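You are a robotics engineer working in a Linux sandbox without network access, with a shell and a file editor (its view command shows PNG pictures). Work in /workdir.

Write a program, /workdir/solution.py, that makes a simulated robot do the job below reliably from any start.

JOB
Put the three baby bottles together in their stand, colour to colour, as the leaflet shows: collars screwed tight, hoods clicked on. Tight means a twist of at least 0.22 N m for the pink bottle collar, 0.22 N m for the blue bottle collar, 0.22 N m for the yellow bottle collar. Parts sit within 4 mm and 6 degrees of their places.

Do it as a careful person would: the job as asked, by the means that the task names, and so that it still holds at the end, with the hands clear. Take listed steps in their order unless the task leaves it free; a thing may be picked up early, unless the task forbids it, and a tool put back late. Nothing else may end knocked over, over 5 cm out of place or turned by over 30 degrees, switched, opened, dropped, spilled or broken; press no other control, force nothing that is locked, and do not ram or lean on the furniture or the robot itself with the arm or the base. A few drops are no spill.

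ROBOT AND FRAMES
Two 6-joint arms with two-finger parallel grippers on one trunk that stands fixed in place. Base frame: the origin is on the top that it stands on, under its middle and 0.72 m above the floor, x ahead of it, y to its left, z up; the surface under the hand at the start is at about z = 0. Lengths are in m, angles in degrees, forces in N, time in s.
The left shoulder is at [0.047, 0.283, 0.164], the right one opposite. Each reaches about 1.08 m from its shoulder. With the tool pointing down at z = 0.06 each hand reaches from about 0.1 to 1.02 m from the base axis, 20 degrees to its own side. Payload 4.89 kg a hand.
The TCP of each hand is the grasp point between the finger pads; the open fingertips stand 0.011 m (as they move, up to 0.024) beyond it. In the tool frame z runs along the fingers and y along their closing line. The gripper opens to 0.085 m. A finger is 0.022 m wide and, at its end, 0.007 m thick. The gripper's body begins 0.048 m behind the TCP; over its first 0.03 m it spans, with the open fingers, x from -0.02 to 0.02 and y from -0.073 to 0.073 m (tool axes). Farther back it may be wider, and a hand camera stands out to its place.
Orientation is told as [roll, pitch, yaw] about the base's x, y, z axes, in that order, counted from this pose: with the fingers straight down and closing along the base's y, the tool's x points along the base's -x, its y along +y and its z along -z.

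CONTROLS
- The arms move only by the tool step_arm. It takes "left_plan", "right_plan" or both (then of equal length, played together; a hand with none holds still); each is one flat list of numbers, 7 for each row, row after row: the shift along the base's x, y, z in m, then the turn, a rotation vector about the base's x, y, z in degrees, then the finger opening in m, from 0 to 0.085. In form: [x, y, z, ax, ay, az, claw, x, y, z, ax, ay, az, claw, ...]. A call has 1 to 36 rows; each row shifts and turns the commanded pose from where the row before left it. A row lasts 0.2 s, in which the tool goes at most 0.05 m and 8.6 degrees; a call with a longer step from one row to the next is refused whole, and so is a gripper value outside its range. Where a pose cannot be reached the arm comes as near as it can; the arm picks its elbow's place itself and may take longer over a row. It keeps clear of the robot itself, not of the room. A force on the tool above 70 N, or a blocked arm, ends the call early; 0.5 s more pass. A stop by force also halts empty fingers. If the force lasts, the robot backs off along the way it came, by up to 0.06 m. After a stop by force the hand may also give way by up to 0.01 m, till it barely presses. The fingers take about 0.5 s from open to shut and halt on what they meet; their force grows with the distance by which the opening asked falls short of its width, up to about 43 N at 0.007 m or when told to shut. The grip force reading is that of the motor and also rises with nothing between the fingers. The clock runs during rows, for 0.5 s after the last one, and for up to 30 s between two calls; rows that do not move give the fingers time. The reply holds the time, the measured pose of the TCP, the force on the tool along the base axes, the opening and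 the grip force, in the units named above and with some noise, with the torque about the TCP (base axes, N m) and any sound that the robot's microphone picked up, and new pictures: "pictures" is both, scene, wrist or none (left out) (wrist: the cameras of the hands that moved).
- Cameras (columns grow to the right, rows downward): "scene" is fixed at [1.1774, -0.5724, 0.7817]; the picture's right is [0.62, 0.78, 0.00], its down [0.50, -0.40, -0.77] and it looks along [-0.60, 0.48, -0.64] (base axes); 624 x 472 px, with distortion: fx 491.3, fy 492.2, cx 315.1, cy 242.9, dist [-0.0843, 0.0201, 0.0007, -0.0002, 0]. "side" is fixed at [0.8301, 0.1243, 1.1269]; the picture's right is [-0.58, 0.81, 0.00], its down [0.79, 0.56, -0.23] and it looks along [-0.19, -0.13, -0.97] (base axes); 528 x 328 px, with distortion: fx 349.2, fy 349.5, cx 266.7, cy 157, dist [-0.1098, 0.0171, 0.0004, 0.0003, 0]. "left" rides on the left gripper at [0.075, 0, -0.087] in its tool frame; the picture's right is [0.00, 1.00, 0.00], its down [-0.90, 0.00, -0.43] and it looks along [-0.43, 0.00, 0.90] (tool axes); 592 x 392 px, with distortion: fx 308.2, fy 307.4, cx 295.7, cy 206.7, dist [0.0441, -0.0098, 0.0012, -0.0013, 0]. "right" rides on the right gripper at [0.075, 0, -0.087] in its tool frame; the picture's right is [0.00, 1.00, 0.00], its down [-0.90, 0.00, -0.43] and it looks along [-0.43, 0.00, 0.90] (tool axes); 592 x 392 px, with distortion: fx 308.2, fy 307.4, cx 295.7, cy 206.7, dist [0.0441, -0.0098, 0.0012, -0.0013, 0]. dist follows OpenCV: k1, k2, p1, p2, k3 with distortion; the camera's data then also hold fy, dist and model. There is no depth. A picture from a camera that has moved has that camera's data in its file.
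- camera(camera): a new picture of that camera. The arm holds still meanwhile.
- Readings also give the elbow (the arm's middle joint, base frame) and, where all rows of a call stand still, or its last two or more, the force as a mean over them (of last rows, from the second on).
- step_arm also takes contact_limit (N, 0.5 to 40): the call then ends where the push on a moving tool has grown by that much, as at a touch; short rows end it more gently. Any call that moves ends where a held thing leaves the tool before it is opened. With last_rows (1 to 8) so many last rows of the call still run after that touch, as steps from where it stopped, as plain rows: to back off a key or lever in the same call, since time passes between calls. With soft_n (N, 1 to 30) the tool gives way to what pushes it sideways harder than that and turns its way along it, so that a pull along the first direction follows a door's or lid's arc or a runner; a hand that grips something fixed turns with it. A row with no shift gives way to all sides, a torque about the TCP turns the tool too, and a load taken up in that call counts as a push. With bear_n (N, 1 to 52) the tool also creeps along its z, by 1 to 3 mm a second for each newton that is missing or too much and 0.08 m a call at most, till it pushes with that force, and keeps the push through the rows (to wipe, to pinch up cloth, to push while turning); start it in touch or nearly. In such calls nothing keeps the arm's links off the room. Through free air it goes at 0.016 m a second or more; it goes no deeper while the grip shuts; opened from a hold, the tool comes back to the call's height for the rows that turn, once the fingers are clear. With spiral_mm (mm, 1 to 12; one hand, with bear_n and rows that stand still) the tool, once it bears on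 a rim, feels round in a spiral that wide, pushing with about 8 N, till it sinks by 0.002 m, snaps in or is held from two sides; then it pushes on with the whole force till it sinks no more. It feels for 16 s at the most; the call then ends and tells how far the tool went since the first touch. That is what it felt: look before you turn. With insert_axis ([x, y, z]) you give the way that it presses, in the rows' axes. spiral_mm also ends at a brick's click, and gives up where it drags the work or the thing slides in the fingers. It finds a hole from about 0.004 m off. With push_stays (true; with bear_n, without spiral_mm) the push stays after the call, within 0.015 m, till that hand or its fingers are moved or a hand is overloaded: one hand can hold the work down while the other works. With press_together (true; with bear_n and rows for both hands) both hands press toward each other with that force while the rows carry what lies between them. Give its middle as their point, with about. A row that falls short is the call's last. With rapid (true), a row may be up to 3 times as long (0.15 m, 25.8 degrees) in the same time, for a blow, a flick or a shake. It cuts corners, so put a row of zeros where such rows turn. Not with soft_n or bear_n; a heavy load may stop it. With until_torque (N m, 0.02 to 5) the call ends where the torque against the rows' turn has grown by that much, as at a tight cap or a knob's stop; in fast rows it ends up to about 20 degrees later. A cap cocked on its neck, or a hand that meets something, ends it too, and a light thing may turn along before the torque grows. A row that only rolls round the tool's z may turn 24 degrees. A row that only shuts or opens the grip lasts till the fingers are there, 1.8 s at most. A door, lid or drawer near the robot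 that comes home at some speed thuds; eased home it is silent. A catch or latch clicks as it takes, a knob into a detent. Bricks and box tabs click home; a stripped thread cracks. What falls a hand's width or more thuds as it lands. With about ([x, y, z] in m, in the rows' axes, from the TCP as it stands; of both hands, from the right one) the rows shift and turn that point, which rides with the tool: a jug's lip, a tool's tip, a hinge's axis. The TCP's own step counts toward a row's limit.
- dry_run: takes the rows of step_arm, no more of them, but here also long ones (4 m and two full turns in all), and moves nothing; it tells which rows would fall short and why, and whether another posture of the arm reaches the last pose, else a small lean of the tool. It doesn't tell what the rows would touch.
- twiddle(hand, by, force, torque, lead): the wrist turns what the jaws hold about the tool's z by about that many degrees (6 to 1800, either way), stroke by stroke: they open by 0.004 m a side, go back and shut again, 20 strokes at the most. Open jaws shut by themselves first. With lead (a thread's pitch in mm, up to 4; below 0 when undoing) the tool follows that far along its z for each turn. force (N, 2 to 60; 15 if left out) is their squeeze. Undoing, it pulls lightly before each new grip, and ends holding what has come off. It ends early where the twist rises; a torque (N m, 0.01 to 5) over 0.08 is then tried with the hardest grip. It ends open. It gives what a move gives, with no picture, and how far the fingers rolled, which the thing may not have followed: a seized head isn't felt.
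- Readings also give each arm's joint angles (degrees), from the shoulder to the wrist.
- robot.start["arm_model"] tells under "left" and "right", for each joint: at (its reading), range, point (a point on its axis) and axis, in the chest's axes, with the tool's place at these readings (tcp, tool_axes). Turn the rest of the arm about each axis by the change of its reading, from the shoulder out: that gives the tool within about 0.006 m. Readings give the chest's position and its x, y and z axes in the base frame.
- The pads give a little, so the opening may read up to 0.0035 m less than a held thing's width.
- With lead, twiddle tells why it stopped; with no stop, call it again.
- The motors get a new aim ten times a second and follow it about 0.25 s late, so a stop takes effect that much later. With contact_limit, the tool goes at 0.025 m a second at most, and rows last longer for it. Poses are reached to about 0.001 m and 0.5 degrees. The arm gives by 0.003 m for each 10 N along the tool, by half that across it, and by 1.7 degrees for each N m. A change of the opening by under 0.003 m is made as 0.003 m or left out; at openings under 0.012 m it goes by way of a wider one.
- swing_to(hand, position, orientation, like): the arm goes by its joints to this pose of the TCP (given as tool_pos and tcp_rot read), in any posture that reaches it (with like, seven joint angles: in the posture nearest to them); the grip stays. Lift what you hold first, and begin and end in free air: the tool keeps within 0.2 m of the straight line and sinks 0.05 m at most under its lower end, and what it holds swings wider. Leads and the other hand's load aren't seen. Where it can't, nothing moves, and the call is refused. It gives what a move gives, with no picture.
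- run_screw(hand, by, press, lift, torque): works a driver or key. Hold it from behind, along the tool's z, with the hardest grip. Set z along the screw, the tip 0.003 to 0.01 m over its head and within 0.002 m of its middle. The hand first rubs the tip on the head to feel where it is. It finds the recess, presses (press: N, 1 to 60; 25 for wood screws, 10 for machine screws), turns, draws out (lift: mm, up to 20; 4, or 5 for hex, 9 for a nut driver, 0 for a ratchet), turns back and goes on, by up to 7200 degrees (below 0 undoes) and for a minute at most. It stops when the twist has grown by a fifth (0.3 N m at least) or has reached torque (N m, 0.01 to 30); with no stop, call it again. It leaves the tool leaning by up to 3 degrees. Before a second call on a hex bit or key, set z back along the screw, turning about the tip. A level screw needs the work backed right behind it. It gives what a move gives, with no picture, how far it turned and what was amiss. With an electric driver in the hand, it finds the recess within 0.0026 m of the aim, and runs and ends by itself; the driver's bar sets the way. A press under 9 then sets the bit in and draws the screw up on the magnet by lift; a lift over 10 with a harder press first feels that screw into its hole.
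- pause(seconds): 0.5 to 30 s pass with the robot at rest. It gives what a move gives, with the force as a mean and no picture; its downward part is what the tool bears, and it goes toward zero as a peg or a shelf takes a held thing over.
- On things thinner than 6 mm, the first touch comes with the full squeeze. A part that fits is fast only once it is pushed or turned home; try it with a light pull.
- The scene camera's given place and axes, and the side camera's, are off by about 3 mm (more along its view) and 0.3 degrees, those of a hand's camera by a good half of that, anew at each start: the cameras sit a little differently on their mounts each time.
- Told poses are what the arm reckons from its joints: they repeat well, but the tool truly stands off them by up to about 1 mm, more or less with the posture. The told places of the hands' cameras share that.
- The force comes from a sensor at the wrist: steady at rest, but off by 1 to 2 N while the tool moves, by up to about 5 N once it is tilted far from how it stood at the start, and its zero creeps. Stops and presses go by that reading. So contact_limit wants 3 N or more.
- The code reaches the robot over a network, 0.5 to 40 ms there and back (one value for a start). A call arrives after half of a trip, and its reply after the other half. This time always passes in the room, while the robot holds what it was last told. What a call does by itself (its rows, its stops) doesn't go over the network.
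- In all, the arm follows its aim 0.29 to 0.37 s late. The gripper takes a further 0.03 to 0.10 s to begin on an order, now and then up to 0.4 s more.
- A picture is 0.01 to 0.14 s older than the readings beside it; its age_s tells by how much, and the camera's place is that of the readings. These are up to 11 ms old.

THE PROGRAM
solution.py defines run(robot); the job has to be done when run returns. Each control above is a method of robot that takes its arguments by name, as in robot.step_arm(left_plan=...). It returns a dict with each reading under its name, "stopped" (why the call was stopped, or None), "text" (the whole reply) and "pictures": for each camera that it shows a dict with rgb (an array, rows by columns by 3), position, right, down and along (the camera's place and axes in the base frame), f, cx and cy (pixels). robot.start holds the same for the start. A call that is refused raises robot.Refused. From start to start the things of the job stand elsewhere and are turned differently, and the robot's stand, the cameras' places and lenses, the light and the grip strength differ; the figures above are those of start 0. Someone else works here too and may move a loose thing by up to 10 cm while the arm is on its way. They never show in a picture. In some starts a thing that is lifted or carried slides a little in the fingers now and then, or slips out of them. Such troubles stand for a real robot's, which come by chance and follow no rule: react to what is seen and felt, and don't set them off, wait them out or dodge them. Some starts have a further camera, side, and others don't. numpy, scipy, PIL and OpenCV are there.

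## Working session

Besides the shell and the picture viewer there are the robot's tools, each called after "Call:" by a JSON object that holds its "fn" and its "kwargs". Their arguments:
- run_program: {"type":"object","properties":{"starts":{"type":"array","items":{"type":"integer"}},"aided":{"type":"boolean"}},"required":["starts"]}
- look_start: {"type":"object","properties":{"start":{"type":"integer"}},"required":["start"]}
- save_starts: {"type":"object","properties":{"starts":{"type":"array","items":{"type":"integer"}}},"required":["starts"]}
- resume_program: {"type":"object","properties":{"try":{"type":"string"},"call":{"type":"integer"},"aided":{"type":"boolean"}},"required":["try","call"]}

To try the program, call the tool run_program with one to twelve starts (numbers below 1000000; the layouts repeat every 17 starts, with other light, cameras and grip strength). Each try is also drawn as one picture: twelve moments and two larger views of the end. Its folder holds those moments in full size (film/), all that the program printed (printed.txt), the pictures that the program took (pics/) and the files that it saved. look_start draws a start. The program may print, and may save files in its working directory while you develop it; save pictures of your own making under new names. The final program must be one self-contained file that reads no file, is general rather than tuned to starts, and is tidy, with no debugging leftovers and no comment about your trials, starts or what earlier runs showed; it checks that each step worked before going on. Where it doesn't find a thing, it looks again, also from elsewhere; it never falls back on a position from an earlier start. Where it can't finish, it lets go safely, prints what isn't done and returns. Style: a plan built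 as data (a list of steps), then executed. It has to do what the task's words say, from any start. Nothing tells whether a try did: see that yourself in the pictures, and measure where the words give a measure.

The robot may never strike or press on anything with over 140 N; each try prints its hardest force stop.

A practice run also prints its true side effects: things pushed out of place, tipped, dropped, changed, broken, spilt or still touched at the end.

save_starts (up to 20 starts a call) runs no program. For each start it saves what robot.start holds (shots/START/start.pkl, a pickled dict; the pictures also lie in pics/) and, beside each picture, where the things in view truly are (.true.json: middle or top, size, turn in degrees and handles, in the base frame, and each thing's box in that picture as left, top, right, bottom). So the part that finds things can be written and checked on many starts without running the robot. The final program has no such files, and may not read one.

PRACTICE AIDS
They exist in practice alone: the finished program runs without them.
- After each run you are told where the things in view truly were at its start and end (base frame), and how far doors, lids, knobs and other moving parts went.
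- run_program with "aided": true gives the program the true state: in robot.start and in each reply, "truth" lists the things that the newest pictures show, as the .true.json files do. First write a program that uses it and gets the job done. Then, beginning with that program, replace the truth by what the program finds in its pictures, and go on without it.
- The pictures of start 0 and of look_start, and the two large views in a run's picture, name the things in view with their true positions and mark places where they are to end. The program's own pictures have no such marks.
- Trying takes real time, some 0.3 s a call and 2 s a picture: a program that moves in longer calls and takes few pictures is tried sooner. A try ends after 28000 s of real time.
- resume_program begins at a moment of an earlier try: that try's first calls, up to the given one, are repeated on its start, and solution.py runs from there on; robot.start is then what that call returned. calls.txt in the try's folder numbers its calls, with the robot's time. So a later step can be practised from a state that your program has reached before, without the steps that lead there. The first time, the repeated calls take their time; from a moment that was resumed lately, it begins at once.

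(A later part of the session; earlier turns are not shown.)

Call:
{"fn": "run_program", "kwargs": {"starts": [1,3,4,6,7,8,12,13], "aided": true}}

```text
start 1: the program ran to its end; ended at 1356 s after 690 calls; force stops 0; side effects: none; picture: runs/027_start1/film.png
truly, at the start (base frame, m): bottle stand middle [0.464, -0.016, 0.011], turned 87.0 degrees; pink feeding bottle middle [0.319, -0.206, 0.025], turned 91.0 degrees; vent tube middle [0.491, -0.384, 0.021], turned 5.0 degrees; bottle teat middle [0.583, -0.367, 0.027], turned 68.0 degrees; blue feeding bottle middle [0.413, -0.389, 0.059], turned 90.0 degrees; vent tube middle [0.538, -0.262, 0.021], turned -88.0 degrees; bottle teat middle [0.548, -0.196, 0.027], turned 18.0 degrees; yellow feeding bottle middle [0.428, -0.283, 0.059], turned 59.0 degrees; vent tube middle [0.624, -0.438, 0.04], turned 43.0 degrees; bottle teat middle [0.624, -0.168, 0.021], turned 42.0 degrees; pink bottle collar middle [0.637, 0.253, 0.02], turned 42.0 degrees; pink bottle hood middle [0.354, 0.257, 0.029], turned -87.0 degrees; blue bottle collar middle [0.566, 0.398, 0.016], turned 150.0 degrees; blue bottle hood middle [0.504, 0.236, 0.031], turned 20.0 degrees; yellow bottle collar middle [0.573, 0.159, 0.02], turned -24.0 degrees; yellow bottle hood middle [0.456, 0.363, 0.031], turned 115.0 degrees
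truly, at the end (base frame, m): bottle stand middle [0.464, -0.016, 0.011], turned 87.0 degrees; pink feeding bottle middle [0.453, -0.1, 0.054], turned -30.0 degrees; vent tube middle [0.453, -0.1, 0.078], turned 150.0 degrees; bottle teat middle [0.459, -0.015, 0.122], turned 175.0 degrees; blue feeding bottle middle [0.459, -0.015, 0.054], turned 179.0 degrees; vent tube middle [0.46, -0.015, 0.078], turned 64.0 degrees; bottle teat middle [0.453, -0.1, 0.122], turned -148.0 degrees; yellow feeding bottle middle [0.464, 0.068, 0.054], turned -76.0 degrees; vent tube middle [0.464, 0.067, 0.078], turned -74.0 degrees; bottle teat middle [0.464, 0.068, 0.122], turned -128.0 degrees; pink bottle collar middle [0.453, -0.1, 0.102], turned 62.0 degrees; pink bottle hood middle [0.453, -0.1, 0.125], turned -98.0 degrees; blue bottle collar middle [0.459, -0.015, 0.102], turned -45.0 degrees; blue bottle hood middle [0.459, -0.015, 0.125], turned -12.0 degrees; yellow bottle collar middle [0.464, 0.068, 0.102], turned -153.0 degrees; yellow bottle hood middle [0.464, 0.068, 0.125], turned 65.0 degrees
put teat (pink): the fingers did not shut on the teat as they should
put teat (yellow): the fingers did not shut on the teat as they should
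put teat (yellow): the right hand was stopped: stopped in row 6 (right hand): the held thing left the tool; the commanded pose is now the measured one
put teat (yellow): the right hand was stopped: stopped in row 5 (right hand): the held thing left the tool; the commanded pose is now the measured one
pink collar: 0.54 N m
blue collar: 0.42 N m
yellow collar: 0.40 N m
all three bottles are assembled

start 3: the program ran to its end; ended at 1274 s after 702 calls; force stops 0; side effects: none; picture: runs/027_start3/film.png
truly, at the start (base frame, m): bottle stand middle [0.471, -0.029, 0.011], turned -65.0 degrees; pink feeding bottle middle [0.403, -0.227, 0.059], turned 87.0 degrees; vent tube middle [0.538, -0.426, 0.015], turned -26.0 degrees; bottle teat middle [0.602, -0.378, 0.027], turned 119.0 degrees; blue feeding bottle middle [0.39, -0.494, 0.025], turned 176.0 degrees; vent tube middle [0.597, -0.192, 0.04], turned 88.0 degrees; bottle teat middle [0.556, -0.264, 0.027], turned 80.0 degrees; yellow feeding bottle middle [0.398, -0.31, 0.059], turned 87.0 degrees; vent tube middle [0.484, -0.256, 0.021], turned -130.0 degrees; bottle teat middle [0.466, -0.344, 0.027], turned -112.0 degrees; pink bottle collar middle [0.53, 0.254, 0.02], turned 98.0 degrees; pink bottle hood middle [0.518, 0.153, 0.031], turned 8.0 degrees; blue bottle collar middle [0.551, 0.395, 0.017], turned -39.0 degrees; blue bottle hood middle [0.433, 0.309, 0.031], turned -55.0 degrees; yellow bottle collar middle [0.369, 0.207, 0.02], turned 10.0 degrees; yellow bottle hood middle [0.381, 0.402, 0.026], turned -100.0 degrees
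truly, at the end (base frame, m): bottle stand middle [0.471, -0.029, 0.011], turned -65.0 degrees; pink feeding bottle middle [0.442, 0.05, 0.054], turned -57.0 degrees; vent tube middle [0.512, -0.102, 0.078], turned -155.0 degrees; bottle teat middle [0.512, -0.102, 0.122], turned -139.0 degrees; blue feeding bottle middle [0.477, -0.026, 0.054], turned 175.0 degrees; vent tube middle [0.442, 0.049, 0.078], turned -54.0 degrees; bottle teat middle [0.477, -0.027, 0.122], turned -70.0 degrees; yellow feeding bottle middle [0.512, -0.103, 0.054], turned 169.0 degrees; vent tube middle [0.477, -0.027, 0.078], turned 20.0 degrees; bottle teat middle [0.442, 0.049, 0.122], turned 124.0 degrees; pink bottle collar middle [0.442, 0.05, 0.102], turned 89.0 degrees; pink bottle hood middle [0.442, 0.05, 0.125], turned -13.0 degrees; blue bottle collar middle [0.477, -0.026, 0.102], turned -122.0 degrees; blue bottle hood middle [0.477, -0.026, 0.125], turned -85.0 degrees; yellow bottle collar middle [0.512, -0.103, 0.102], turned 156.0 degrees; yellow bottle hood middle [0.512, -0.103, 0.125], turned 130.0 degrees
put bottle (yellow): the right arm did not arrive: stopped in row 4 (right hand): the held thing left the tool; the commanded pose is now the measured one
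pink collar: 0.46 N m
blue collar: 0.43 N m
yellow collar: 0.42 N m
all three bottles are assembled

start 4: the program ran to its end; ended at 1157 s after 574 calls; force stops 0; side effects: none; picture: runs/027_start4/film.png
truly, at the start (base frame, m): bottle stand middle [0.424, -0.12, 0.011], turned 71.0 degrees; pink feeding bottle middle [0.302, -0.378, 0.024], turned 91.0 degrees; vent tube middle [0.662, -0.317, 0.04], turned 10.0 degrees; bottle teat middle [0.509, -0.539, 0.022], turned -169.0 degrees; blue feeding bottle middle [0.421, -0.594, 0.024], turned -175.0 degrees; vent tube middle [0.441, -0.341, 0.021], turned 148.0 degrees; bottle teat middle [0.487, -0.473, 0.027], turned -165.0 degrees; yellow feeding bottle middle [0.581, -0.505, 0.059], turned 64.0 degrees; vent tube middle [0.658, -0.466, 0.04], turned 75.0 degrees; bottle teat middle [0.552, -0.383, 0.027], turned 15.0 degrees; pink bottle collar middle [0.542, 0.181, 0.02], turned 115.0 degrees; pink bottle hood middle [0.656, 0.157, 0.027], turned 116.0 degrees; blue bottle collar middle [0.588, 0.287, 0.02], turned -19.0 degrees; blue bottle hood middle [0.406, 0.211, 0.031], turned -58.0 degrees; yellow bottle collar middle [0.481, 0.085, 0.02], turned 112.0 degrees; yellow bottle hood middle [0.495, 0.286, 0.031], turned -112.0 degrees
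truly, at the end (base frame, m): bottle stand middle [0.425, -0.118, 0.011], turned 71.0 degrees; pink feeding bottle middle [0.393, -0.196, 0.054], turned -12.0 degrees; vent tube middle [0.419, -0.116, 0.078], turned -176.0 degrees; bottle teat middle [0.448, -0.036, 0.122], turned 153.0 degrees; blue feeding bottle middle [0.42, -0.116, 0.054], turned -145.0 degrees; vent tube middle [0.448, -0.036, 0.078], turned -17.0 degrees; bottle teat middle [0.419, -0.116, 0.122], turned 38.0 degrees; yellow feeding bottle middle [0.447, -0.036, 0.054], turned -59.0 degrees; vent tube middle [0.392, -0.196, 0.078], turned -75.0 degrees; bottle teat middle [0.392, -0.196, 0.122], turned -145.0 degrees; pink bottle collar middle [0.393, -0.196, 0.102], turned 161.0 degrees; pink bottle hood middle [0.393, -0.196, 0.125], turned 68.0 degrees; blue bottle collar middle [0.42, -0.116, 0.102], turned -173.0 degrees; blue bottle hood middle [0.42, -0.116, 0.125], turned -97.0 degrees; yellow bottle collar middle [0.447, -0.036, 0.102], turned 112.0 degrees; yellow bottle hood middle [0.447, -0.036, 0.125], turned -141.0 degrees
pink collar: 0.51 N m
blue collar: 0.50 N m
yellow collar: 0.38 N m
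all three bottles are assembled

start 6: the program ran to its end; ended at 1240 s after 607 calls; force stops 0; side effects: none; picture: runs/027_start6/film.png
truly, at the start (base frame, m): bottle stand middle [0.44, 0.005, 0.011], turned 75.0 degrees; pink feeding bottle middle [0.435, -0.195, 0.059], turned -4.0 degrees; vent tube middle [0.544, -0.398, 0.021], turned -147.0 degrees; bottle teat middle [0.651, -0.29, 0.022], turned 74.0 degrees; blue feeding bottle middle [0.404, -0.491, 0.025], turned -2.0 degrees; vent tube middle [0.532, -0.313, 0.021], turned -30.0 degrees; bottle teat middle [0.632, -0.424, 0.027], turned -47.0 degrees; yellow feeding bottle middle [0.431, -0.3, 0.059], turned -57.0 degrees; vent tube middle [0.654, -0.37, 0.015], turned -40.0 degrees; bottle teat middle [0.656, -0.2, 0.022], turned -48.0 degrees; pink bottle collar middle [0.522, 0.371, 0.02], turned -73.0 degrees; pink bottle hood middle [0.481, 0.191, 0.031], turned -90.0 degrees; blue bottle collar middle [0.61, 0.399, 0.02], turned 65.0 degrees; blue bottle hood middle [0.4, 0.368, 0.031], turned -173.0 degrees; yellow bottle collar middle [0.552, 0.205, 0.02], turned -7.0 degrees; yellow bottle hood middle [0.508, 0.292, 0.031], turned 122.0 degrees
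truly, at the end (base frame, m): bottle stand middle [0.439, 0.006, 0.011], turned 75.0 degrees; pink feeding bottle middle [0.412, -0.074, 0.054], turned -167.0 degrees; vent tube middle [0.432, 0.009, 0.078], turned 22.0 degrees; bottle teat middle [0.432, 0.009, 0.122], turned -73.0 degrees; blue feeding bottle middle [0.433, 0.009, 0.054], turned 82.0 degrees; vent tube middle [0.412, -0.073, 0.078], turned 12.0 degrees; bottle teat middle [0.412, -0.074, 0.122], turned -171.0 degrees; yellow feeding bottle middle [0.455, 0.091, 0.054], turned 170.0 degrees; vent tube middle [0.455, 0.09, 0.078], turned -159.0 degrees; bottle teat middle [0.455, 0.09, 0.122], turned 177.0 degrees; pink bottle collar middle [0.412, -0.074, 0.102], turned 79.0 degrees; pink bottle hood middle [0.412, -0.074, 0.125], turned -129.0 degrees; blue bottle collar middle [0.433, 0.009, 0.102], turned 124.0 degrees; blue bottle hood middle [0.433, 0.009, 0.125], turned 157.0 degrees; yellow bottle collar middle [0.455, 0.091, 0.102], turned 42.0 degrees; yellow bottle hood middle [0.455, 0.091, 0.125], turned 132.0 degrees
put vent (blue): the fingers met something on their way to the vent
put vent (yellow): the fingers met something on their way to the vent
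put vent (blue): the fingers met something on their way to the vent
put vent (yellow): the fingers met something on their way to the vent
pink collar: 0.39 N m
blue collar: 0.36 N m
yellow collar: 0.45 N m
all three bottles are assembled

start 7: the program ran to its end; ended at 1113 s after 564 calls; force stops 0; side effects: none; picture: runs/027_start7/film.png
truly, at the start (base frame, m): bottle stand middle [0.443, 0.026, 0.011], turned 98.0 degrees; pink feeding bottle middle [0.321, -0.212, 0.025], turned 88.0 degrees; vent tube middle [0.581, -0.438, 0.04], turned -23.0 degrees; bottle teat middle [0.659, -0.187, 0.022], turned 173.0 degrees; blue feeding bottle middle [0.443, -0.4, 0.059], turned 159.0 degrees; vent tube middle [0.663, -0.255, 0.04], turned 9.0 degrees; bottle teat middle [0.657, -0.343, 0.023], turned 55.0 degrees; yellow feeding bottle middle [0.413, -0.305, 0.059], turned 89.0 degrees; vent tube middle [0.488, -0.182, 0.016], turned -67.0 degrees; bottle teat middle [0.552, -0.283, 0.027], turned -120.0 degrees; pink bottle collar middle [0.619, 0.316, 0.02], turned 15.0 degrees; pink bottle hood middle [0.531, 0.229, 0.031], turned -53.0 degrees; blue bottle collar middle [0.581, 0.379, 0.02], turned 98.0 degrees; blue bottle hood middle [0.491, 0.314, 0.031], turned -180.0 degrees; yellow bottle collar middle [0.647, 0.227, 0.02], turned -169.0 degrees; yellow bottle hood middle [0.419, 0.304, 0.031], turned -157.0 degrees
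truly, at the end (base frame, m): bottle stand middle [0.443, 0.026, 0.011], turned 98.0 degrees; pink feeding bottle middle [0.45, -0.059, 0.054], turned -86.0 degrees; vent tube middle [0.427, 0.109, 0.078], turned -151.0 degrees; bottle teat middle [0.426, 0.109, 0.122], turned 44.0 degrees; blue feeding bottle middle [0.437, 0.024, 0.054], turned -86.0 degrees; vent tube middle [0.45, -0.06, 0.078], turned 131.0 degrees; bottle teat middle [0.437, 0.024, 0.122], turned -93.0 degrees; yellow feeding bottle middle [0.426, 0.109, 0.054], turned -39.0 degrees; vent tube middle [0.437, 0.024, 0.078], turned 11.0 degrees; bottle teat middle [0.45, -0.06, 0.122], turned 106.0 degrees; pink bottle collar middle [0.45, -0.059, 0.102], turned -101.0 degrees; pink bottle hood middle [0.45, -0.059, 0.125], turned -113.0 degrees; blue bottle collar middle [0.437, 0.024, 0.102], turned -131.0 degrees; blue bottle hood middle [0.437, 0.024, 0.125], turned 139.0 degrees; yellow bottle collar middle [0.426, 0.109, 0.102], turned 69.0 degrees; yellow bottle hood middle [0.426, 0.109, 0.125], turned 151.0 degrees
pink collar: 0.42 N m
blue collar: 0.39 N m
yellow collar: 0.39 N m
all three bottles are assembled

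start 8: the program ran to its end; ended at 1273 s after 585 calls; force stops 0; side effects: none; picture: runs/027_start8/film.png
truly, at the start (base frame, m): bottle stand middle [0.473, -0.02, 0.011], turned 90.0 degrees; pink feeding bottle middle [0.552, -0.489, 0.025], turned -3.0 degrees; vent tube middle [0.549, -0.31, 0.021], turned -33.0 degrees; bottle teat middle [0.663, -0.354, 0.022], turned -31.0 degrees; blue feeding bottle middle [0.413, -0.389, 0.059], turned 90.0 degrees; vent tube middle [0.479, -0.32, 0.021], turned 177.0 degrees; bottle teat middle [0.656, -0.43, 0.022], turned 12.0 degrees; yellow feeding bottle middle [0.327, -0.118, 0.025], turned -161.0 degrees; vent tube middle [0.47, -0.237, 0.021], turned 37.0 degrees; bottle teat middle [0.549, -0.237, 0.027], turned 25.0 degrees; pink bottle collar middle [0.573, 0.285, 0.02], turned -73.0 degrees; pink bottle hood middle [0.414, 0.231, 0.031], turned -38.0 degrees; blue bottle collar middle [0.55, 0.365, 0.02], turned 150.0 degrees; blue bottle hood middle [0.38, 0.314, 0.031], turned 84.0 degrees; yellow bottle collar middle [0.515, 0.158, 0.02], turned 173.0 degrees; yellow bottle hood middle [0.384, 0.406, 0.026], turned -102.0 degrees
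truly, at the end (base frame, m): bottle stand middle [0.473, -0.02, 0.011], turned 90.0 degrees; pink feeding bottle middle [0.468, -0.105, 0.054], turned -46.0 degrees; vent tube middle [0.466, -0.021, 0.078], turned 96.0 degrees; bottle teat middle [0.466, -0.022, 0.122], turned -18.0 degrees; blue feeding bottle middle [0.467, -0.021, 0.054], turned 69.0 degrees; vent tube middle [0.468, 0.065, 0.079], turned 168.0 degrees; bottle teat middle [0.467, -0.106, 0.122], turned -79.0 degrees; yellow feeding bottle middle [0.467, 0.065, 0.054], turned -22.0 degrees; vent tube middle [0.467, -0.106, 0.078], turned -53.0 degrees; bottle teat middle [0.549, -0.237, 0.027], turned 25.0 degrees; pink bottle collar middle [0.468, -0.105, 0.102], turned -101.0 degrees; pink bottle hood middle [0.468, -0.105, 0.125], turned -123.0 degrees; blue bottle collar middle [0.467, -0.021, 0.102], turned 117.0 degrees; blue bottle hood middle [0.467, -0.021, 0.125], turned 34.0 degrees; yellow bottle collar middle [0.515, 0.158, 0.02], turned 173.0 degrees; yellow bottle hood middle [0.384, 0.406, 0.026], turned -102.0 degrees
put bottle (yellow): no yellow bottle is to be seen
put teat (yellow): there is no room for the hands
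put teat (yellow): there is no room for the hands
put teat (yellow): there is no room for the hands
put teat (yellow): there is no room for the hands
put teat (yellow): there is no room for the hands
put teat (yellow): there is no room for the hands
pink collar: 0.40 N m
blue collar: 0.56 N m
not done: put teat (yellow), put collar (yellow), screw collar (yellow), tighten closed bottle (yellow), put hood (yellow), press hood (yellow)

start 12: the program ran to its end; ended at 1026 s after 467 calls; force stops 0; side effects: none; picture: runs/027_start12/film.png
truly, at the start (base frame, m): bottle stand middle [0.473, -0.02, 0.011], turned 90.0 degrees; pink feeding bottle middle [0.396, -0.116, 0.025], turned 179.0 degrees; vent tube middle [0.453, -0.169, 0.011], turned -46.0 degrees; bottle teat middle [0.578, -0.352, 0.027], turned -126.0 degrees; blue feeding bottle middle [0.436, -0.422, 0.059], turned 14.0 degrees; vent tube middle [0.563, -0.174, 0.04], turned -178.0 degrees; bottle teat middle [0.665, -0.349, 0.021], turned 159.0 degrees; yellow feeding bottle middle [0.387, -0.308, 0.059], turned 117.0 degrees; vent tube middle [0.536, -0.231, 0.021], turned -45.0 degrees; bottle teat middle [0.518, -0.442, 0.021], turned -75.0 degrees; pink bottle collar middle [0.625, 0.334, 0.02], turned 176.0 degrees; pink bottle hood middle [0.509, 0.157, 0.031], turned -176.0 degrees; blue bottle collar middle [0.535, 0.407, 0.015], turned -4.0 degrees; blue bottle hood middle [0.468, 0.244, 0.031], turned -17.0 degrees; yellow bottle collar middle [0.39, 0.203, 0.02], turned 19.0 degrees; yellow bottle hood middle [0.394, 0.294, 0.031], turned -104.0 degrees
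truly, at the end (base frame, m): bottle stand middle [0.473, -0.021, 0.011], turned 90.0 degrees; pink feeding bottle middle [0.466, -0.107, 0.054], turned -30.0 degrees; vent tube middle [0.453, -0.169, 0.011], turned -46.0 degrees; bottle teat middle [0.466, -0.107, 0.122], turned 97.0 degrees; blue feeding bottle middle [0.467, -0.023, 0.054], turned -143.0 degrees; vent tube middle [0.466, -0.107, 0.078], turned 14.0 degrees; bottle teat middle [0.467, -0.023, 0.122], turned 27.0 degrees; yellow feeding bottle middle [0.467, 0.064, 0.054], turned 157.0 degrees; vent tube middle [0.467, -0.023, 0.078], turned 25.0 degrees; bottle teat middle [0.518, -0.442, 0.021], turned -75.0 degrees; pink bottle collar middle [0.466, -0.107, 0.102], turned 145.0 degrees; pink bottle hood middle [0.466, -0.107, 0.125], turned 144.0 degrees; blue bottle collar middle [0.467, -0.023, 0.102], turned -53.0 degrees; blue bottle hood middle [0.467, -0.023, 0.125], turned -47.0 degrees; yellow bottle collar middle [0.39, 0.203, 0.02], turned 19.0 degrees; yellow bottle hood middle [0.394, 0.294, 0.031], turned -104.0 degrees
put bottle (blue): the blue bottle has been moved
put vent (yellow): there is no room for the hands
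put vent (yellow): there is no room for the hands
put vent (yellow): there is no room for the hands
put vent (yellow): there is no room for the hands
put vent (yellow): there is no room for the hands
put vent (yellow): there is no room for the hands
pink collar: 0.48 N m
blue collar: 0.49 N m
not done: put vent (yellow), put teat (yellow), put collar (yellow), screw collar (yellow), tighten closed bottle (yellow), put hood (yellow), press hood (yellow)

start 13: the program ran to its end; ended at 1337 s after 679 calls; force stops 0; side effects: none; picture: runs/027_start13/film.png
truly, at the start (base frame, m): bottle stand middle [0.391, 0.076, 0.011], turned 45.0 degrees; pink feeding bottle middle [0.344, -0.143, 0.059], turned -107.0 degrees; vent tube middle [0.213, -0.195, 0.021], turned -17.0 degrees; bottle teat middle [0.172, -0.27, 0.022], turned 100.0 degrees; blue feeding bottle middle [0.1, -0.097, 0.059], turned 124.0 degrees; vent tube middle [0.126, -0.221, 0.04], turned -146.0 degrees; bottle teat middle [0.261, -0.271, 0.027], turned -48.0 degrees; yellow feeding bottle middle [0.203, 0.009, 0.059], turned 86.0 degrees; vent tube middle [0.198, -0.131, 0.021], turned 141.0 degrees; bottle teat middle [0.337, -0.238, 0.022], turned 51.0 degrees; pink bottle collar middle [0.689, 0.155, 0.02], turned 92.0 degrees; pink bottle hood middle [0.62, 0.11, 0.031], turned 61.0 degrees; blue bottle collar middle [0.745, 0.27, 0.02], turned -153.0 degrees; blue bottle hood middle [0.612, 0.226, 0.031], turned 126.0 degrees; yellow bottle collar middle [0.464, 0.298, 0.02], turned -162.0 degrees; yellow bottle hood middle [0.688, 0.343, 0.031], turned 104.0 degrees
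truly, at the end (base frame, m): bottle stand middle [0.391, 0.076, 0.011], turned 45.0 degrees; pink feeding bottle middle [0.327, 0.021, 0.054], turned 91.0 degrees; vent tube middle [0.445, 0.141, 0.078], turned 80.0 degrees; bottle teat middle [0.386, 0.081, 0.122], turned 160.0 degrees; blue feeding bottle middle [0.387, 0.08, 0.054], turned -58.0 degrees; vent tube middle [0.327, 0.022, 0.078], turned -18.0 degrees; bottle teat middle [0.327, 0.022, 0.122], turned 169.0 degrees; yellow feeding bottle middle [0.446, 0.141, 0.054], turned -95.0 degrees; vent tube middle [0.386, 0.081, 0.078], turned 1.0 degrees; bottle teat middle [0.445, 0.141, 0.122], turned -98.0 degrees; pink bottle collar middle [0.327, 0.021, 0.102], turned 74.0 degrees; pink bottle hood middle [0.327, 0.021, 0.125], turned 98.0 degrees; blue bottle collar middle [0.387, 0.08, 0.102], turned -58.0 degrees; blue bottle hood middle [0.387, 0.08, 0.125], turned 106.0 degrees; yellow bottle collar middle [0.446, 0.141, 0.102], turned -168.0 degrees; yellow bottle hood middle [0.446, 0.141, 0.125], turned 4.0 degrees
put teat (blue): the right hand was stopped: stopped in row 4 (right hand): the held thing left the tool; the commanded pose is now the measured one
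put teat (yellow): the right arm did not arrive: None
put teat (yellow): the right hand was stopped: stopped in row 6 (right hand): the held thing left the tool; the commanded pose is now the measured one
put teat (yellow): the teat has been moved
put collar (pink): the right hand was stopped: stopped in row 6 (right hand): the held thing left the tool; the commanded pose is now the measured one
put collar (blue): the teat is not in its place
yellow collar: 0.36 N m
pink collar: 0.41 N m
blue collar: 0.44 N m
all three bottles are assembled
```

```bash
cd /workdir && ls && ls runs | tail -20 && wc -l src/*
```

```text
build.py
cases.py
colstat.py
dev.py
dev_close.py
dev_log.py
dev_probe.py
dev_probe_state.py
dev_state.py
dev_survey.py
dev_swing.py
dev_trace.py
e1.py
e2.py
e3.py
e4.py
e5.py
ed.py
lib0.py
mk.sh
mkscenes.py
mont.py
o0.txt
o11.txt
o5.txt
pics
runs
shots
solution.py
solution_dev_022.py
src
src_022
start0
t10.py
t11.py
t12.py
t13.py
t14.py
t15.py
t16.py
t17.py
t18.py
t19.py
t2.py
t20.py
t21.py
t22.py
t23.py
t24.py
t25.py
t26.py
t27.py
t28.py
t29.py
t3.py
t30.py
t31.py
t32.py
t33.py
t34.py
t35.py
t36.py
t37.py
t4.py
t5.py
t6.py
t7.py
t8.py
t9.py
t_kin.py
v
vis0.py
018_start21
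019_start23
019_start24
020_start2
021_start2
022_start0
022_start11
022_start5
023_start11
024_start0
025_start0
026_start0
027_start1
027_start12
027_start13
027_start3
027_start4
027_start6
027_start7
027_start8
   159 src/a_head.py
   141 src/b_kin.py
   187 src/c_shapes.py
   350 src/d_vision.py
   266 src/e_arm.py
   132 src/f_find.py
   193 src/g_grasp.py
   278 src/h_table.py
   374 src/i_job.py
  2080 total
```

```bash
cd /workdir && cat src/i_job.py
```

```text
# ---------------------------------------------------------------------------- the job

RUN_DOWN = 720.0        # turn that takes a collar well past the end of its thread
TIGHT = 0.36            # twist aimed at, N m
TIGHT_ENOUGH = 0.28     # twist accepted where the pads slip on the collar
PRESSES = (15, 25, 34, 43, 52)      # forces tried on a hood till it clicks, N


class Job(Table):
    """The actions of the plan. Each checks its own result, and raises Trouble if it is not so."""

    # ---- taking hold and letting go

    def approach(self, grasps, part, views=()):
        """Bring the open fingers round a part, checking on the way that it is still there."""
        arm, grip, held = grasps[0].arm, grasps[0].grip, grasps[0].held
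        arm.opening = grip.opening
        places, frames, _ = arm.chain.frames(np.array([grasp.posture for grasp in grasps
                                                       if grasp.held is held and grasp.arm is arm]))
        arm.travel(*arm.chain.solve(places - APPROACH * frames[..., 2], frames))
        view, among = arm.picture(), self.around(part.centre, [part])
        if any(part in stack for stack in self.stacks.values()):
            self.refit_stacked(part, [view])
        elif refit(part, [view], among=among).support < BELIEVABLE:
            raise Trouble(f"the {part} has been moved")
        else:
            if part.tilt < 8 and arm.other.held is None:
                part.become(part.moved(0, shortest_turn(part.axis, UP)))
            part.become(settle(part, [*views, view], among=among))
        position, axes = arm.pose_for(held, part)
        arm.go(position - 0.7 * APPROACH * axes[:, 2], axes, pace=0.012)
        arm.move(position, axes, pace=0.004, contact_limit=6)
        if norm(arm.position - position) > 0.003:
            raise Trouble(f"the fingers met something on their way to the {part}")
        return arm

    def grasp(self, grasps, part, views=()):
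        arm, grip = self.approach(grasps, part, views), grasps[0].grip
        arm.set_opening(grip.squeeze)
        arm.grip = grip
        if not (arm.pinches and grip.width - 0.008 < arm.width < grip.width + 0.003):
            raise Trouble(f"the fingers did not shut on the {part} as they should")
        return arm

    def carry_off(self, arm, held):
        arm.held = held
        self.taken = arm.load()
        arm.go(arm.position + LIFT * UP, arm.axes, pace=0.012)

    def release(self, arm):
        arm.set_opening(arm.grip.opening)
        arm.held = arm.grip = None
        arm.back_off()

    def meet(self, arm, meeting):
        """Offer what the arm holds to the other hand, which grips it as well."""
        arm.travel(meeting.posture)
        views = self.both_views(arm, arm.load().centre)
        return self.grasp(meeting.grasps, self.refit_load(arm, views), views)

    def fetch(self, shape, colour):
        """Pick up a part for this bottle; returns the arm that has it."""
        def plan(parts):
            return next(((part, *way) for part in parts
                         if (way := fetching(self.arms, part, goal))), None)

        def known():
            return sorted((part for part in self.loose() if (part.shape, part.colour) == wanted),
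                          key=lambda part: (part.tilt > 45, -part.centre[2]))

        goal, wanted = self.seat(shape, colour), kind(shape, colour)
        if part := self.askew.get(colour):
            views = self.looks(part.centre, 0.24, (35, 50), without=self.stacked())
        else:
            if not known():
                self.survey()
            if not known():
                raise Trouble(f"no {goal} is to be seen")
            part, grasps, _ = self.with_room(lambda: plan(known()))
            part, views = self.inspect(part, grasps[0].arm)
        _, grasps, meeting = self.with_room(lambda: plan([part]))
        self.clear_way(grasps[0].arm)
        arm = self.grasp(grasps, part, views)
        self.things.remove(part)
        self.askew.pop(colour, None)
        self.carry_off(arm, grasps[0].held)
        if meeting:
            arm = self.meet(arm, meeting)
            arm.held = meeting.grasps[0].held
            self.release(arm.other)
        return arm

    # ---- putting a part in its place

    def refit_load(self, arm, views):
        """Measure how a part lies in the hand, as it may have slid or turned between the pads."""
        load = settle(arm.load(), views, Leeway((0.005, 0.0004, 0.005, 1, 10, 1), arm.axes),
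                      reaches=WIDE, among=self.around(arm.position))
        if load.support < BELIEVABLE:
            raise Trouble(f"the {load} is not in the hand")
        arm.held = load.seen_from(arm.position, arm.axes)
        return load

    def both_views(self, arm, spot, without=()):
        """The view of the arm's own camera, and one from the side by the other arm's."""
        views = [arm.picture()]
        arm.other.opening = FULL_OPEN
        with suppress(Trouble):
            views.append(arm.other.look(spot, 0.24, 60, unlike=views, without=without))
        return views

    def hover(self, arm, goal, rise):
        """Carry the part to this height over its goal."""
        self.clear_way(arm)
        postures, costs = placing_costs(arm, arm.held, arm.grip, goal)
        costs += np.nan_to_num(norm((postures - arm.posture) * JOINT_COST)) / 300
        places, frames, _ = arm.chain.frames(postures[[k for k in np.argsort(costs)[:5]
                                                       if np.isfinite(costs[k])]])
        arm.travel(*arm.chain.solve(places + rise * UP, frames))

    def align(self, arm, colour):
        """Set the part upright over what it is to stand on, going by pictures that show both."""
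        shape, stack = arm.held.shape, self.stacks[colour]
        goal, rise = self.seat(shape, colour), shape.hover - shape.seat
        position, axes = arm.pose_for(arm.held, goal)
        arm.claims = [arm.chain.solve(position - back * axes[:, 2], axes) for back in (0, APPROACH)]
        views = self.both_views(arm, goal.position + 0.7 * rise * UP, [self.stand, *stack])
        arm.claims = []
        cameras = [arm, arm.other][:len(views)]
        for _ in range(4):
            load = self.refit_load(arm, views)
            if not self.follow_stand(views, [load]) and not stack:
                raise Trouble("the stand is not where it was")
            if stack:
                self.refit_stacked(stack[-1], views, [load])
            goal = self.seat(shape, colour)
            arm.go(*arm.pose_for(arm.held, goal.moved(rise * UP)), pace=0.008, spin_pace=3.0)
            if norm((load.position - goal.position)[:2]) < 0.004 and load.tilt < 4:
                return goal, cameras
            views = [camera.picture() for camera in cameras]
        raise Trouble(f"the {goal} does not come to rest over its place")

    @staticmethod
    def lower(arm, goal):
        """Let the part down gently, easing it in if it catches; tells whether it is down."""
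        def left():
            return (arm.load().position - goal.position)[2]

        arm.shift(-(left() + 0.001) * UP, pace=0.0025, contact_limit=4)
        if left() > 0.002:
            arm.run([], still=min(6 + int(left() / MM), 30), bear_n=7, insert_axis=[0, 0, -1])
        if left() > 0.003:
            arm.run([], still=8, bear_n=7, insert_axis=[0, 0, -1], spiral_mm=3)
        return left() < 0.003

    def put(self, shape, colour):
        if colour in self.askew:        # it may have slid into place by now
            self.check_stack(colour, shape)
        if not self.has(shape, colour):
            self.deliver(self.fetch(shape, colour), colour)

    def deliver(self, arm, colour):
        """Stand what the arm holds on the stack of this colour."""
        shape = arm.held.shape
        self.hover(arm, self.seat(shape, colour), shape.hover - shape.seat + 0.015)
        for _ in range(3):
            goal, cameras = self.align(arm, colour)
            if self.lower(arm, goal):
                break
            arm.go(arm.position + (shape.hover - arm.load().position[2]) * UP, arm.axes, pace=0.01)
        else:
            raise Trouble(f"the {goal} does not go into its place")
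        self.release(arm)
        views = [camera.picture() for camera in cameras]
        self.follow_stand(views, [goal])
        part = settle(self.seat(shape, colour), views, among=self.around(goal.position))
        if part.support < BELIEVABLE or not self.is_seated(part, colour):
            raise Trouble(f"the {part} does not sit right")
        self.add_to_stack(part, colour)
        self.clear_way(arm)

    # ---- collars and hoods

    def from_above(self, part, grip, stack):
        options = [(0.0, grip, in_hand(part, grip, 0))]
        grasps = self.with_room(lambda: best_grasps(self.arms, part, options, without=stack))
        self.clear_way(grasps[0].arm)
        return grasps

    def screw(self, shape, colour):
        """Run the collar down its thread with one hand, till the bottle turns along."""
        stack, grip = self.stacks[colour], shape.grips[0]
        collar = stack[-1]
        arm = self.approach(self.from_above(collar, grip, stack), collar)
        spins = np.arange(-165.0, 166.0, 5.0)
        postures = np.column_stack([np.tile(arm.posture[:5], (len(spins), 1)), spins])
        free, _ = ndimage.label(arm.gaps(postures, hand_spheres(grip.opening),
                                         arm.obstacles(stack)) > 0.004)
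        first, last = spins[free == free[np.abs(spins - arm.posture[5]).argmin()]][[0, -1]]
        turned = 0.0
        while turned < RUN_DOWN:
            arm.set_opening(grip.opening)
            arm.shift(spin=(first - arm.posture[5]) * arm.axes[:, 2], spin_pace=22.0)
            arm.set_opening(grip.squeeze)
            arm.grip, stroke = grip, min(last - first, RUN_DOWN + 30 - turned)
            turned += stroke
            if arm.shift(spin=stroke * arm.axes[:, 2], spin_pace=12.0, bear_n=6,
                         until_torque=0.3)["stopped"]:
                break
        self.release(arm)
        views = self.both_views(arm, collar.centre, stack)
        closed = replace(stack[0], shape=CLOSED, position=np.append(collar.position[:2], CLOSED.seat))
        seen = settle(collar.moved(-THREAD * UP), views, among=self.around(collar.centre, [collar]))
        if seen.support < BELIEVABLE or seen.tilt > 5 or seen.position[2] > shape.seat - THREAD / 2:
            raise Trouble(f"the {collar} has not gone down its thread")
        self.things[:] = [thing for thing in self.things if thing not in stack] + [closed]
        stack[:] = [closed]

    def tighten(self, shape, colour):
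        """Twist the collar tight while the other hand holds the bottle: in the stand if that
        hand can get there, or else above it."""
        self.put(shape, colour)
        bottle = self.stacks[colour][0]
        grasp, meeting, lifted = self.with_room(lambda: tightening(self.arms, bottle))
        self.clear_way(grasp.arm)
        arm = self.grasp([grasp if lifted else grasp._replace(posture=meeting.posture)], bottle)
        if lifted:
            self.take_off_stack(colour)
            self.carry_off(arm, grasp.held)
            holder = self.meet(arm, meeting)
        else:
            holder = self.grasp(meeting.grasps, bottle)
        twist = self.twist(arm)
        if lifted:
            arm.set_opening(grasp.grip.opening)
            arm.set_opening(grasp.grip.squeeze)
        else:
            self.release(arm)
        self.release(holder)
        if lifted:
            self.deliver(arm, colour)
        if twist < TIGHT_ENOUGH:
            raise Trouble(f"the {colour} collar took only {twist:.2f} N m")
        print(f"{colour} collar: {twist:.2f} N m")

    @staticmethod
    def twist(arm):
        """Turn clockwise, stroke by stroke, till the twist is there; returns the twist."""
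        axis, first = arm.axes[:, 2], arm.posture[5]
        for _ in range(20):
            arm.set_opening(arm.grip.opening)
            arm.shift(spin=(first - arm.posture[5]) * axis, spin_pace=12.0, still=2)
            zero = arm.torque @ axis
            arm.set_opening(arm.grip.squeeze)
            arm.shift(spin=(SWEEP - 8) * axis, spin_pace=0.8, until_torque=0.2)
            for _ in range(16):
                arm.shift(spin=0.5 * axis)
                if (twist := zero - arm.torque @ axis) > TIGHT:
                    break
            if twist > TIGHT_ENOUGH:
                break
        return twist

    def press(self, shape, colour):
        """Press on the hood with the fingertips, harder and harder, till it clicks."""
        stack = self.stacks[colour]
        arm = self.approach(self.from_above(stack[-1], ON_HOOD, stack), stack[-1])
        clicked = any("snap" in arm.run([], still=6, bear_n=force)["text"] for force in PRESSES)
        arm.back_off()
        if not clicked:
            raise Trouble(f"the {stack[-1]} did not click")

    # ---- after a mishap

    def set_down(self, arm):
        """Put what the arm holds back where it was, or on a free spot of a board; upright if
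        that can be done."""
        upright, lying, _ = resting_poses(arm.held.shape, arm.held.colour)
        spots = [board.place(np.array([x, y, 0.005])) for board in self.things
                 if board.shape is BOARD for x in (0, -0.07, 0.07) for y in (0, -0.06, 0.06)]
        others = [thing for thing in self.things if thing.shape is not BOARD]
        goals = [pose.moved(spot) for pose in upright + lying[::5] for spot in spots]
        goals = [goal for goal in goals if max(overlap(goal, thing) for thing in others) < -0.02]
        goals = sorted([self.taken, *goals], key=lambda goal: goal.tilt > 15)
        for slip, goal in itertools.product((0.004, 0.02), goals):
            with suppress(Trouble):
                self.hover(arm, goal.moved(slip * UP), 0.04)
                arm.shift(-(0.045 + slip) * UP, pace=0.0025, contact_limit=4)
                self.things.append(replace(arm.load(), support=BELIEVABLE + 0.1))
                return self.release(arm)
        raise Trouble(f"there is no place to put the {arm.held} down")

    def let_go(self):
        """Empty both hands without dropping anything, and bring the arms to rest."""
        for arm in sorted(self.arms, key=lambda arm: arm.held is not None):
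            arm.claims = []
            arm.run([], still=2)
            if arm.held and arm.pinches:
                self.set_down(arm)
            elif arm.grip:
                self.release(arm)
            elif clearance(arm.position[None], 0.0, arm.obstacles(), horizon=1.0) < 0.05:
                arm.back_off()
        for arm in self.arms:
            self.clear_way(arm)

    def recover(self, shape, colour):
        """Let go, and find out how things stand."""
        for arm in self.arms:
            arm.mishaps.append(arm.posture)
        self.let_go()
        self.check_stack(colour, shape)
        if self.missing():
            self.survey()


# ---------------------------------------------------------------------------- the plan

Step = namedtuple("Step", "stage action shape colour")
STAGES = [[(Job.put, BOTTLE)],
          [(Job.put, VENT)],
          [(Job.put, TEAT)],
          [(Job.put, COLLAR), (Job.screw, COLLAR), (Job.tighten, CLOSED)],
          [(Job.put, HOOD), (Job.press, HOOD)]]
PLAN = [Step(stage, action, shape, colour) for stage, actions in enumerate(STAGES)
        for colour in COLOURS for action, shape in actions]
TRIES = 6               # for each stage of each bottle


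def describe(step):
    return f"{step.action.__name__} {step.shape.name} ({step.colour})"


def undone_by_mishap(job, step):
    """Steps that have to be done again, as their part is no longer in its place."""
    shapes = [part.shape for part in job.stacks[step.colour]]
    if CLOSED in shapes or (CLOSED, step.colour) in job.spare:
        shapes += [BOTTLE, VENT, TEAT, COLLAR]
    return step.shape not in shapes


def execute(job, done):
    """Do the steps in order. After a failure the other bottles of that stage come first."""
    failures = Counter()
    while True:
        given_up = {colour for (_, colour), count in failures.items() if count >= TRIES}
        steps = [step for step in PLAN if step not in done and step.colour not in given_up]
        if not steps:
            return
        step = min(steps, key=lambda step: (step.stage, failures[step.stage, step.colour]))
        try:
            if any(arm.grip for arm in job.arms):
                job.let_go()
            step.action(job, step.shape, step.colour)
            done.add(step)
        except (Trouble, job.robot.Refused) as trouble:
            print(f"{describe(step)}: {trouble}")
            failures[step.stage, step.colour] += 1
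            with suppress(Trouble, job.robot.Refused):
                job.recover(step.shape, step.colour)
            done -= {step for step in done if undone_by_mishap(job, step)}


def run(robot):
    job, done = Job(robot), set()
    try:
        job.get_bearings()
        execute(job, done)
        job.let_go()
    except (Trouble, robot.Refused) as trouble:
        print(f"stopped: {trouble}")
    missing = [describe(step) for step in PLAN if step not in done]
    print("not done: " + ", ".join(missing) if missing else "all three bottles are assembled")
```

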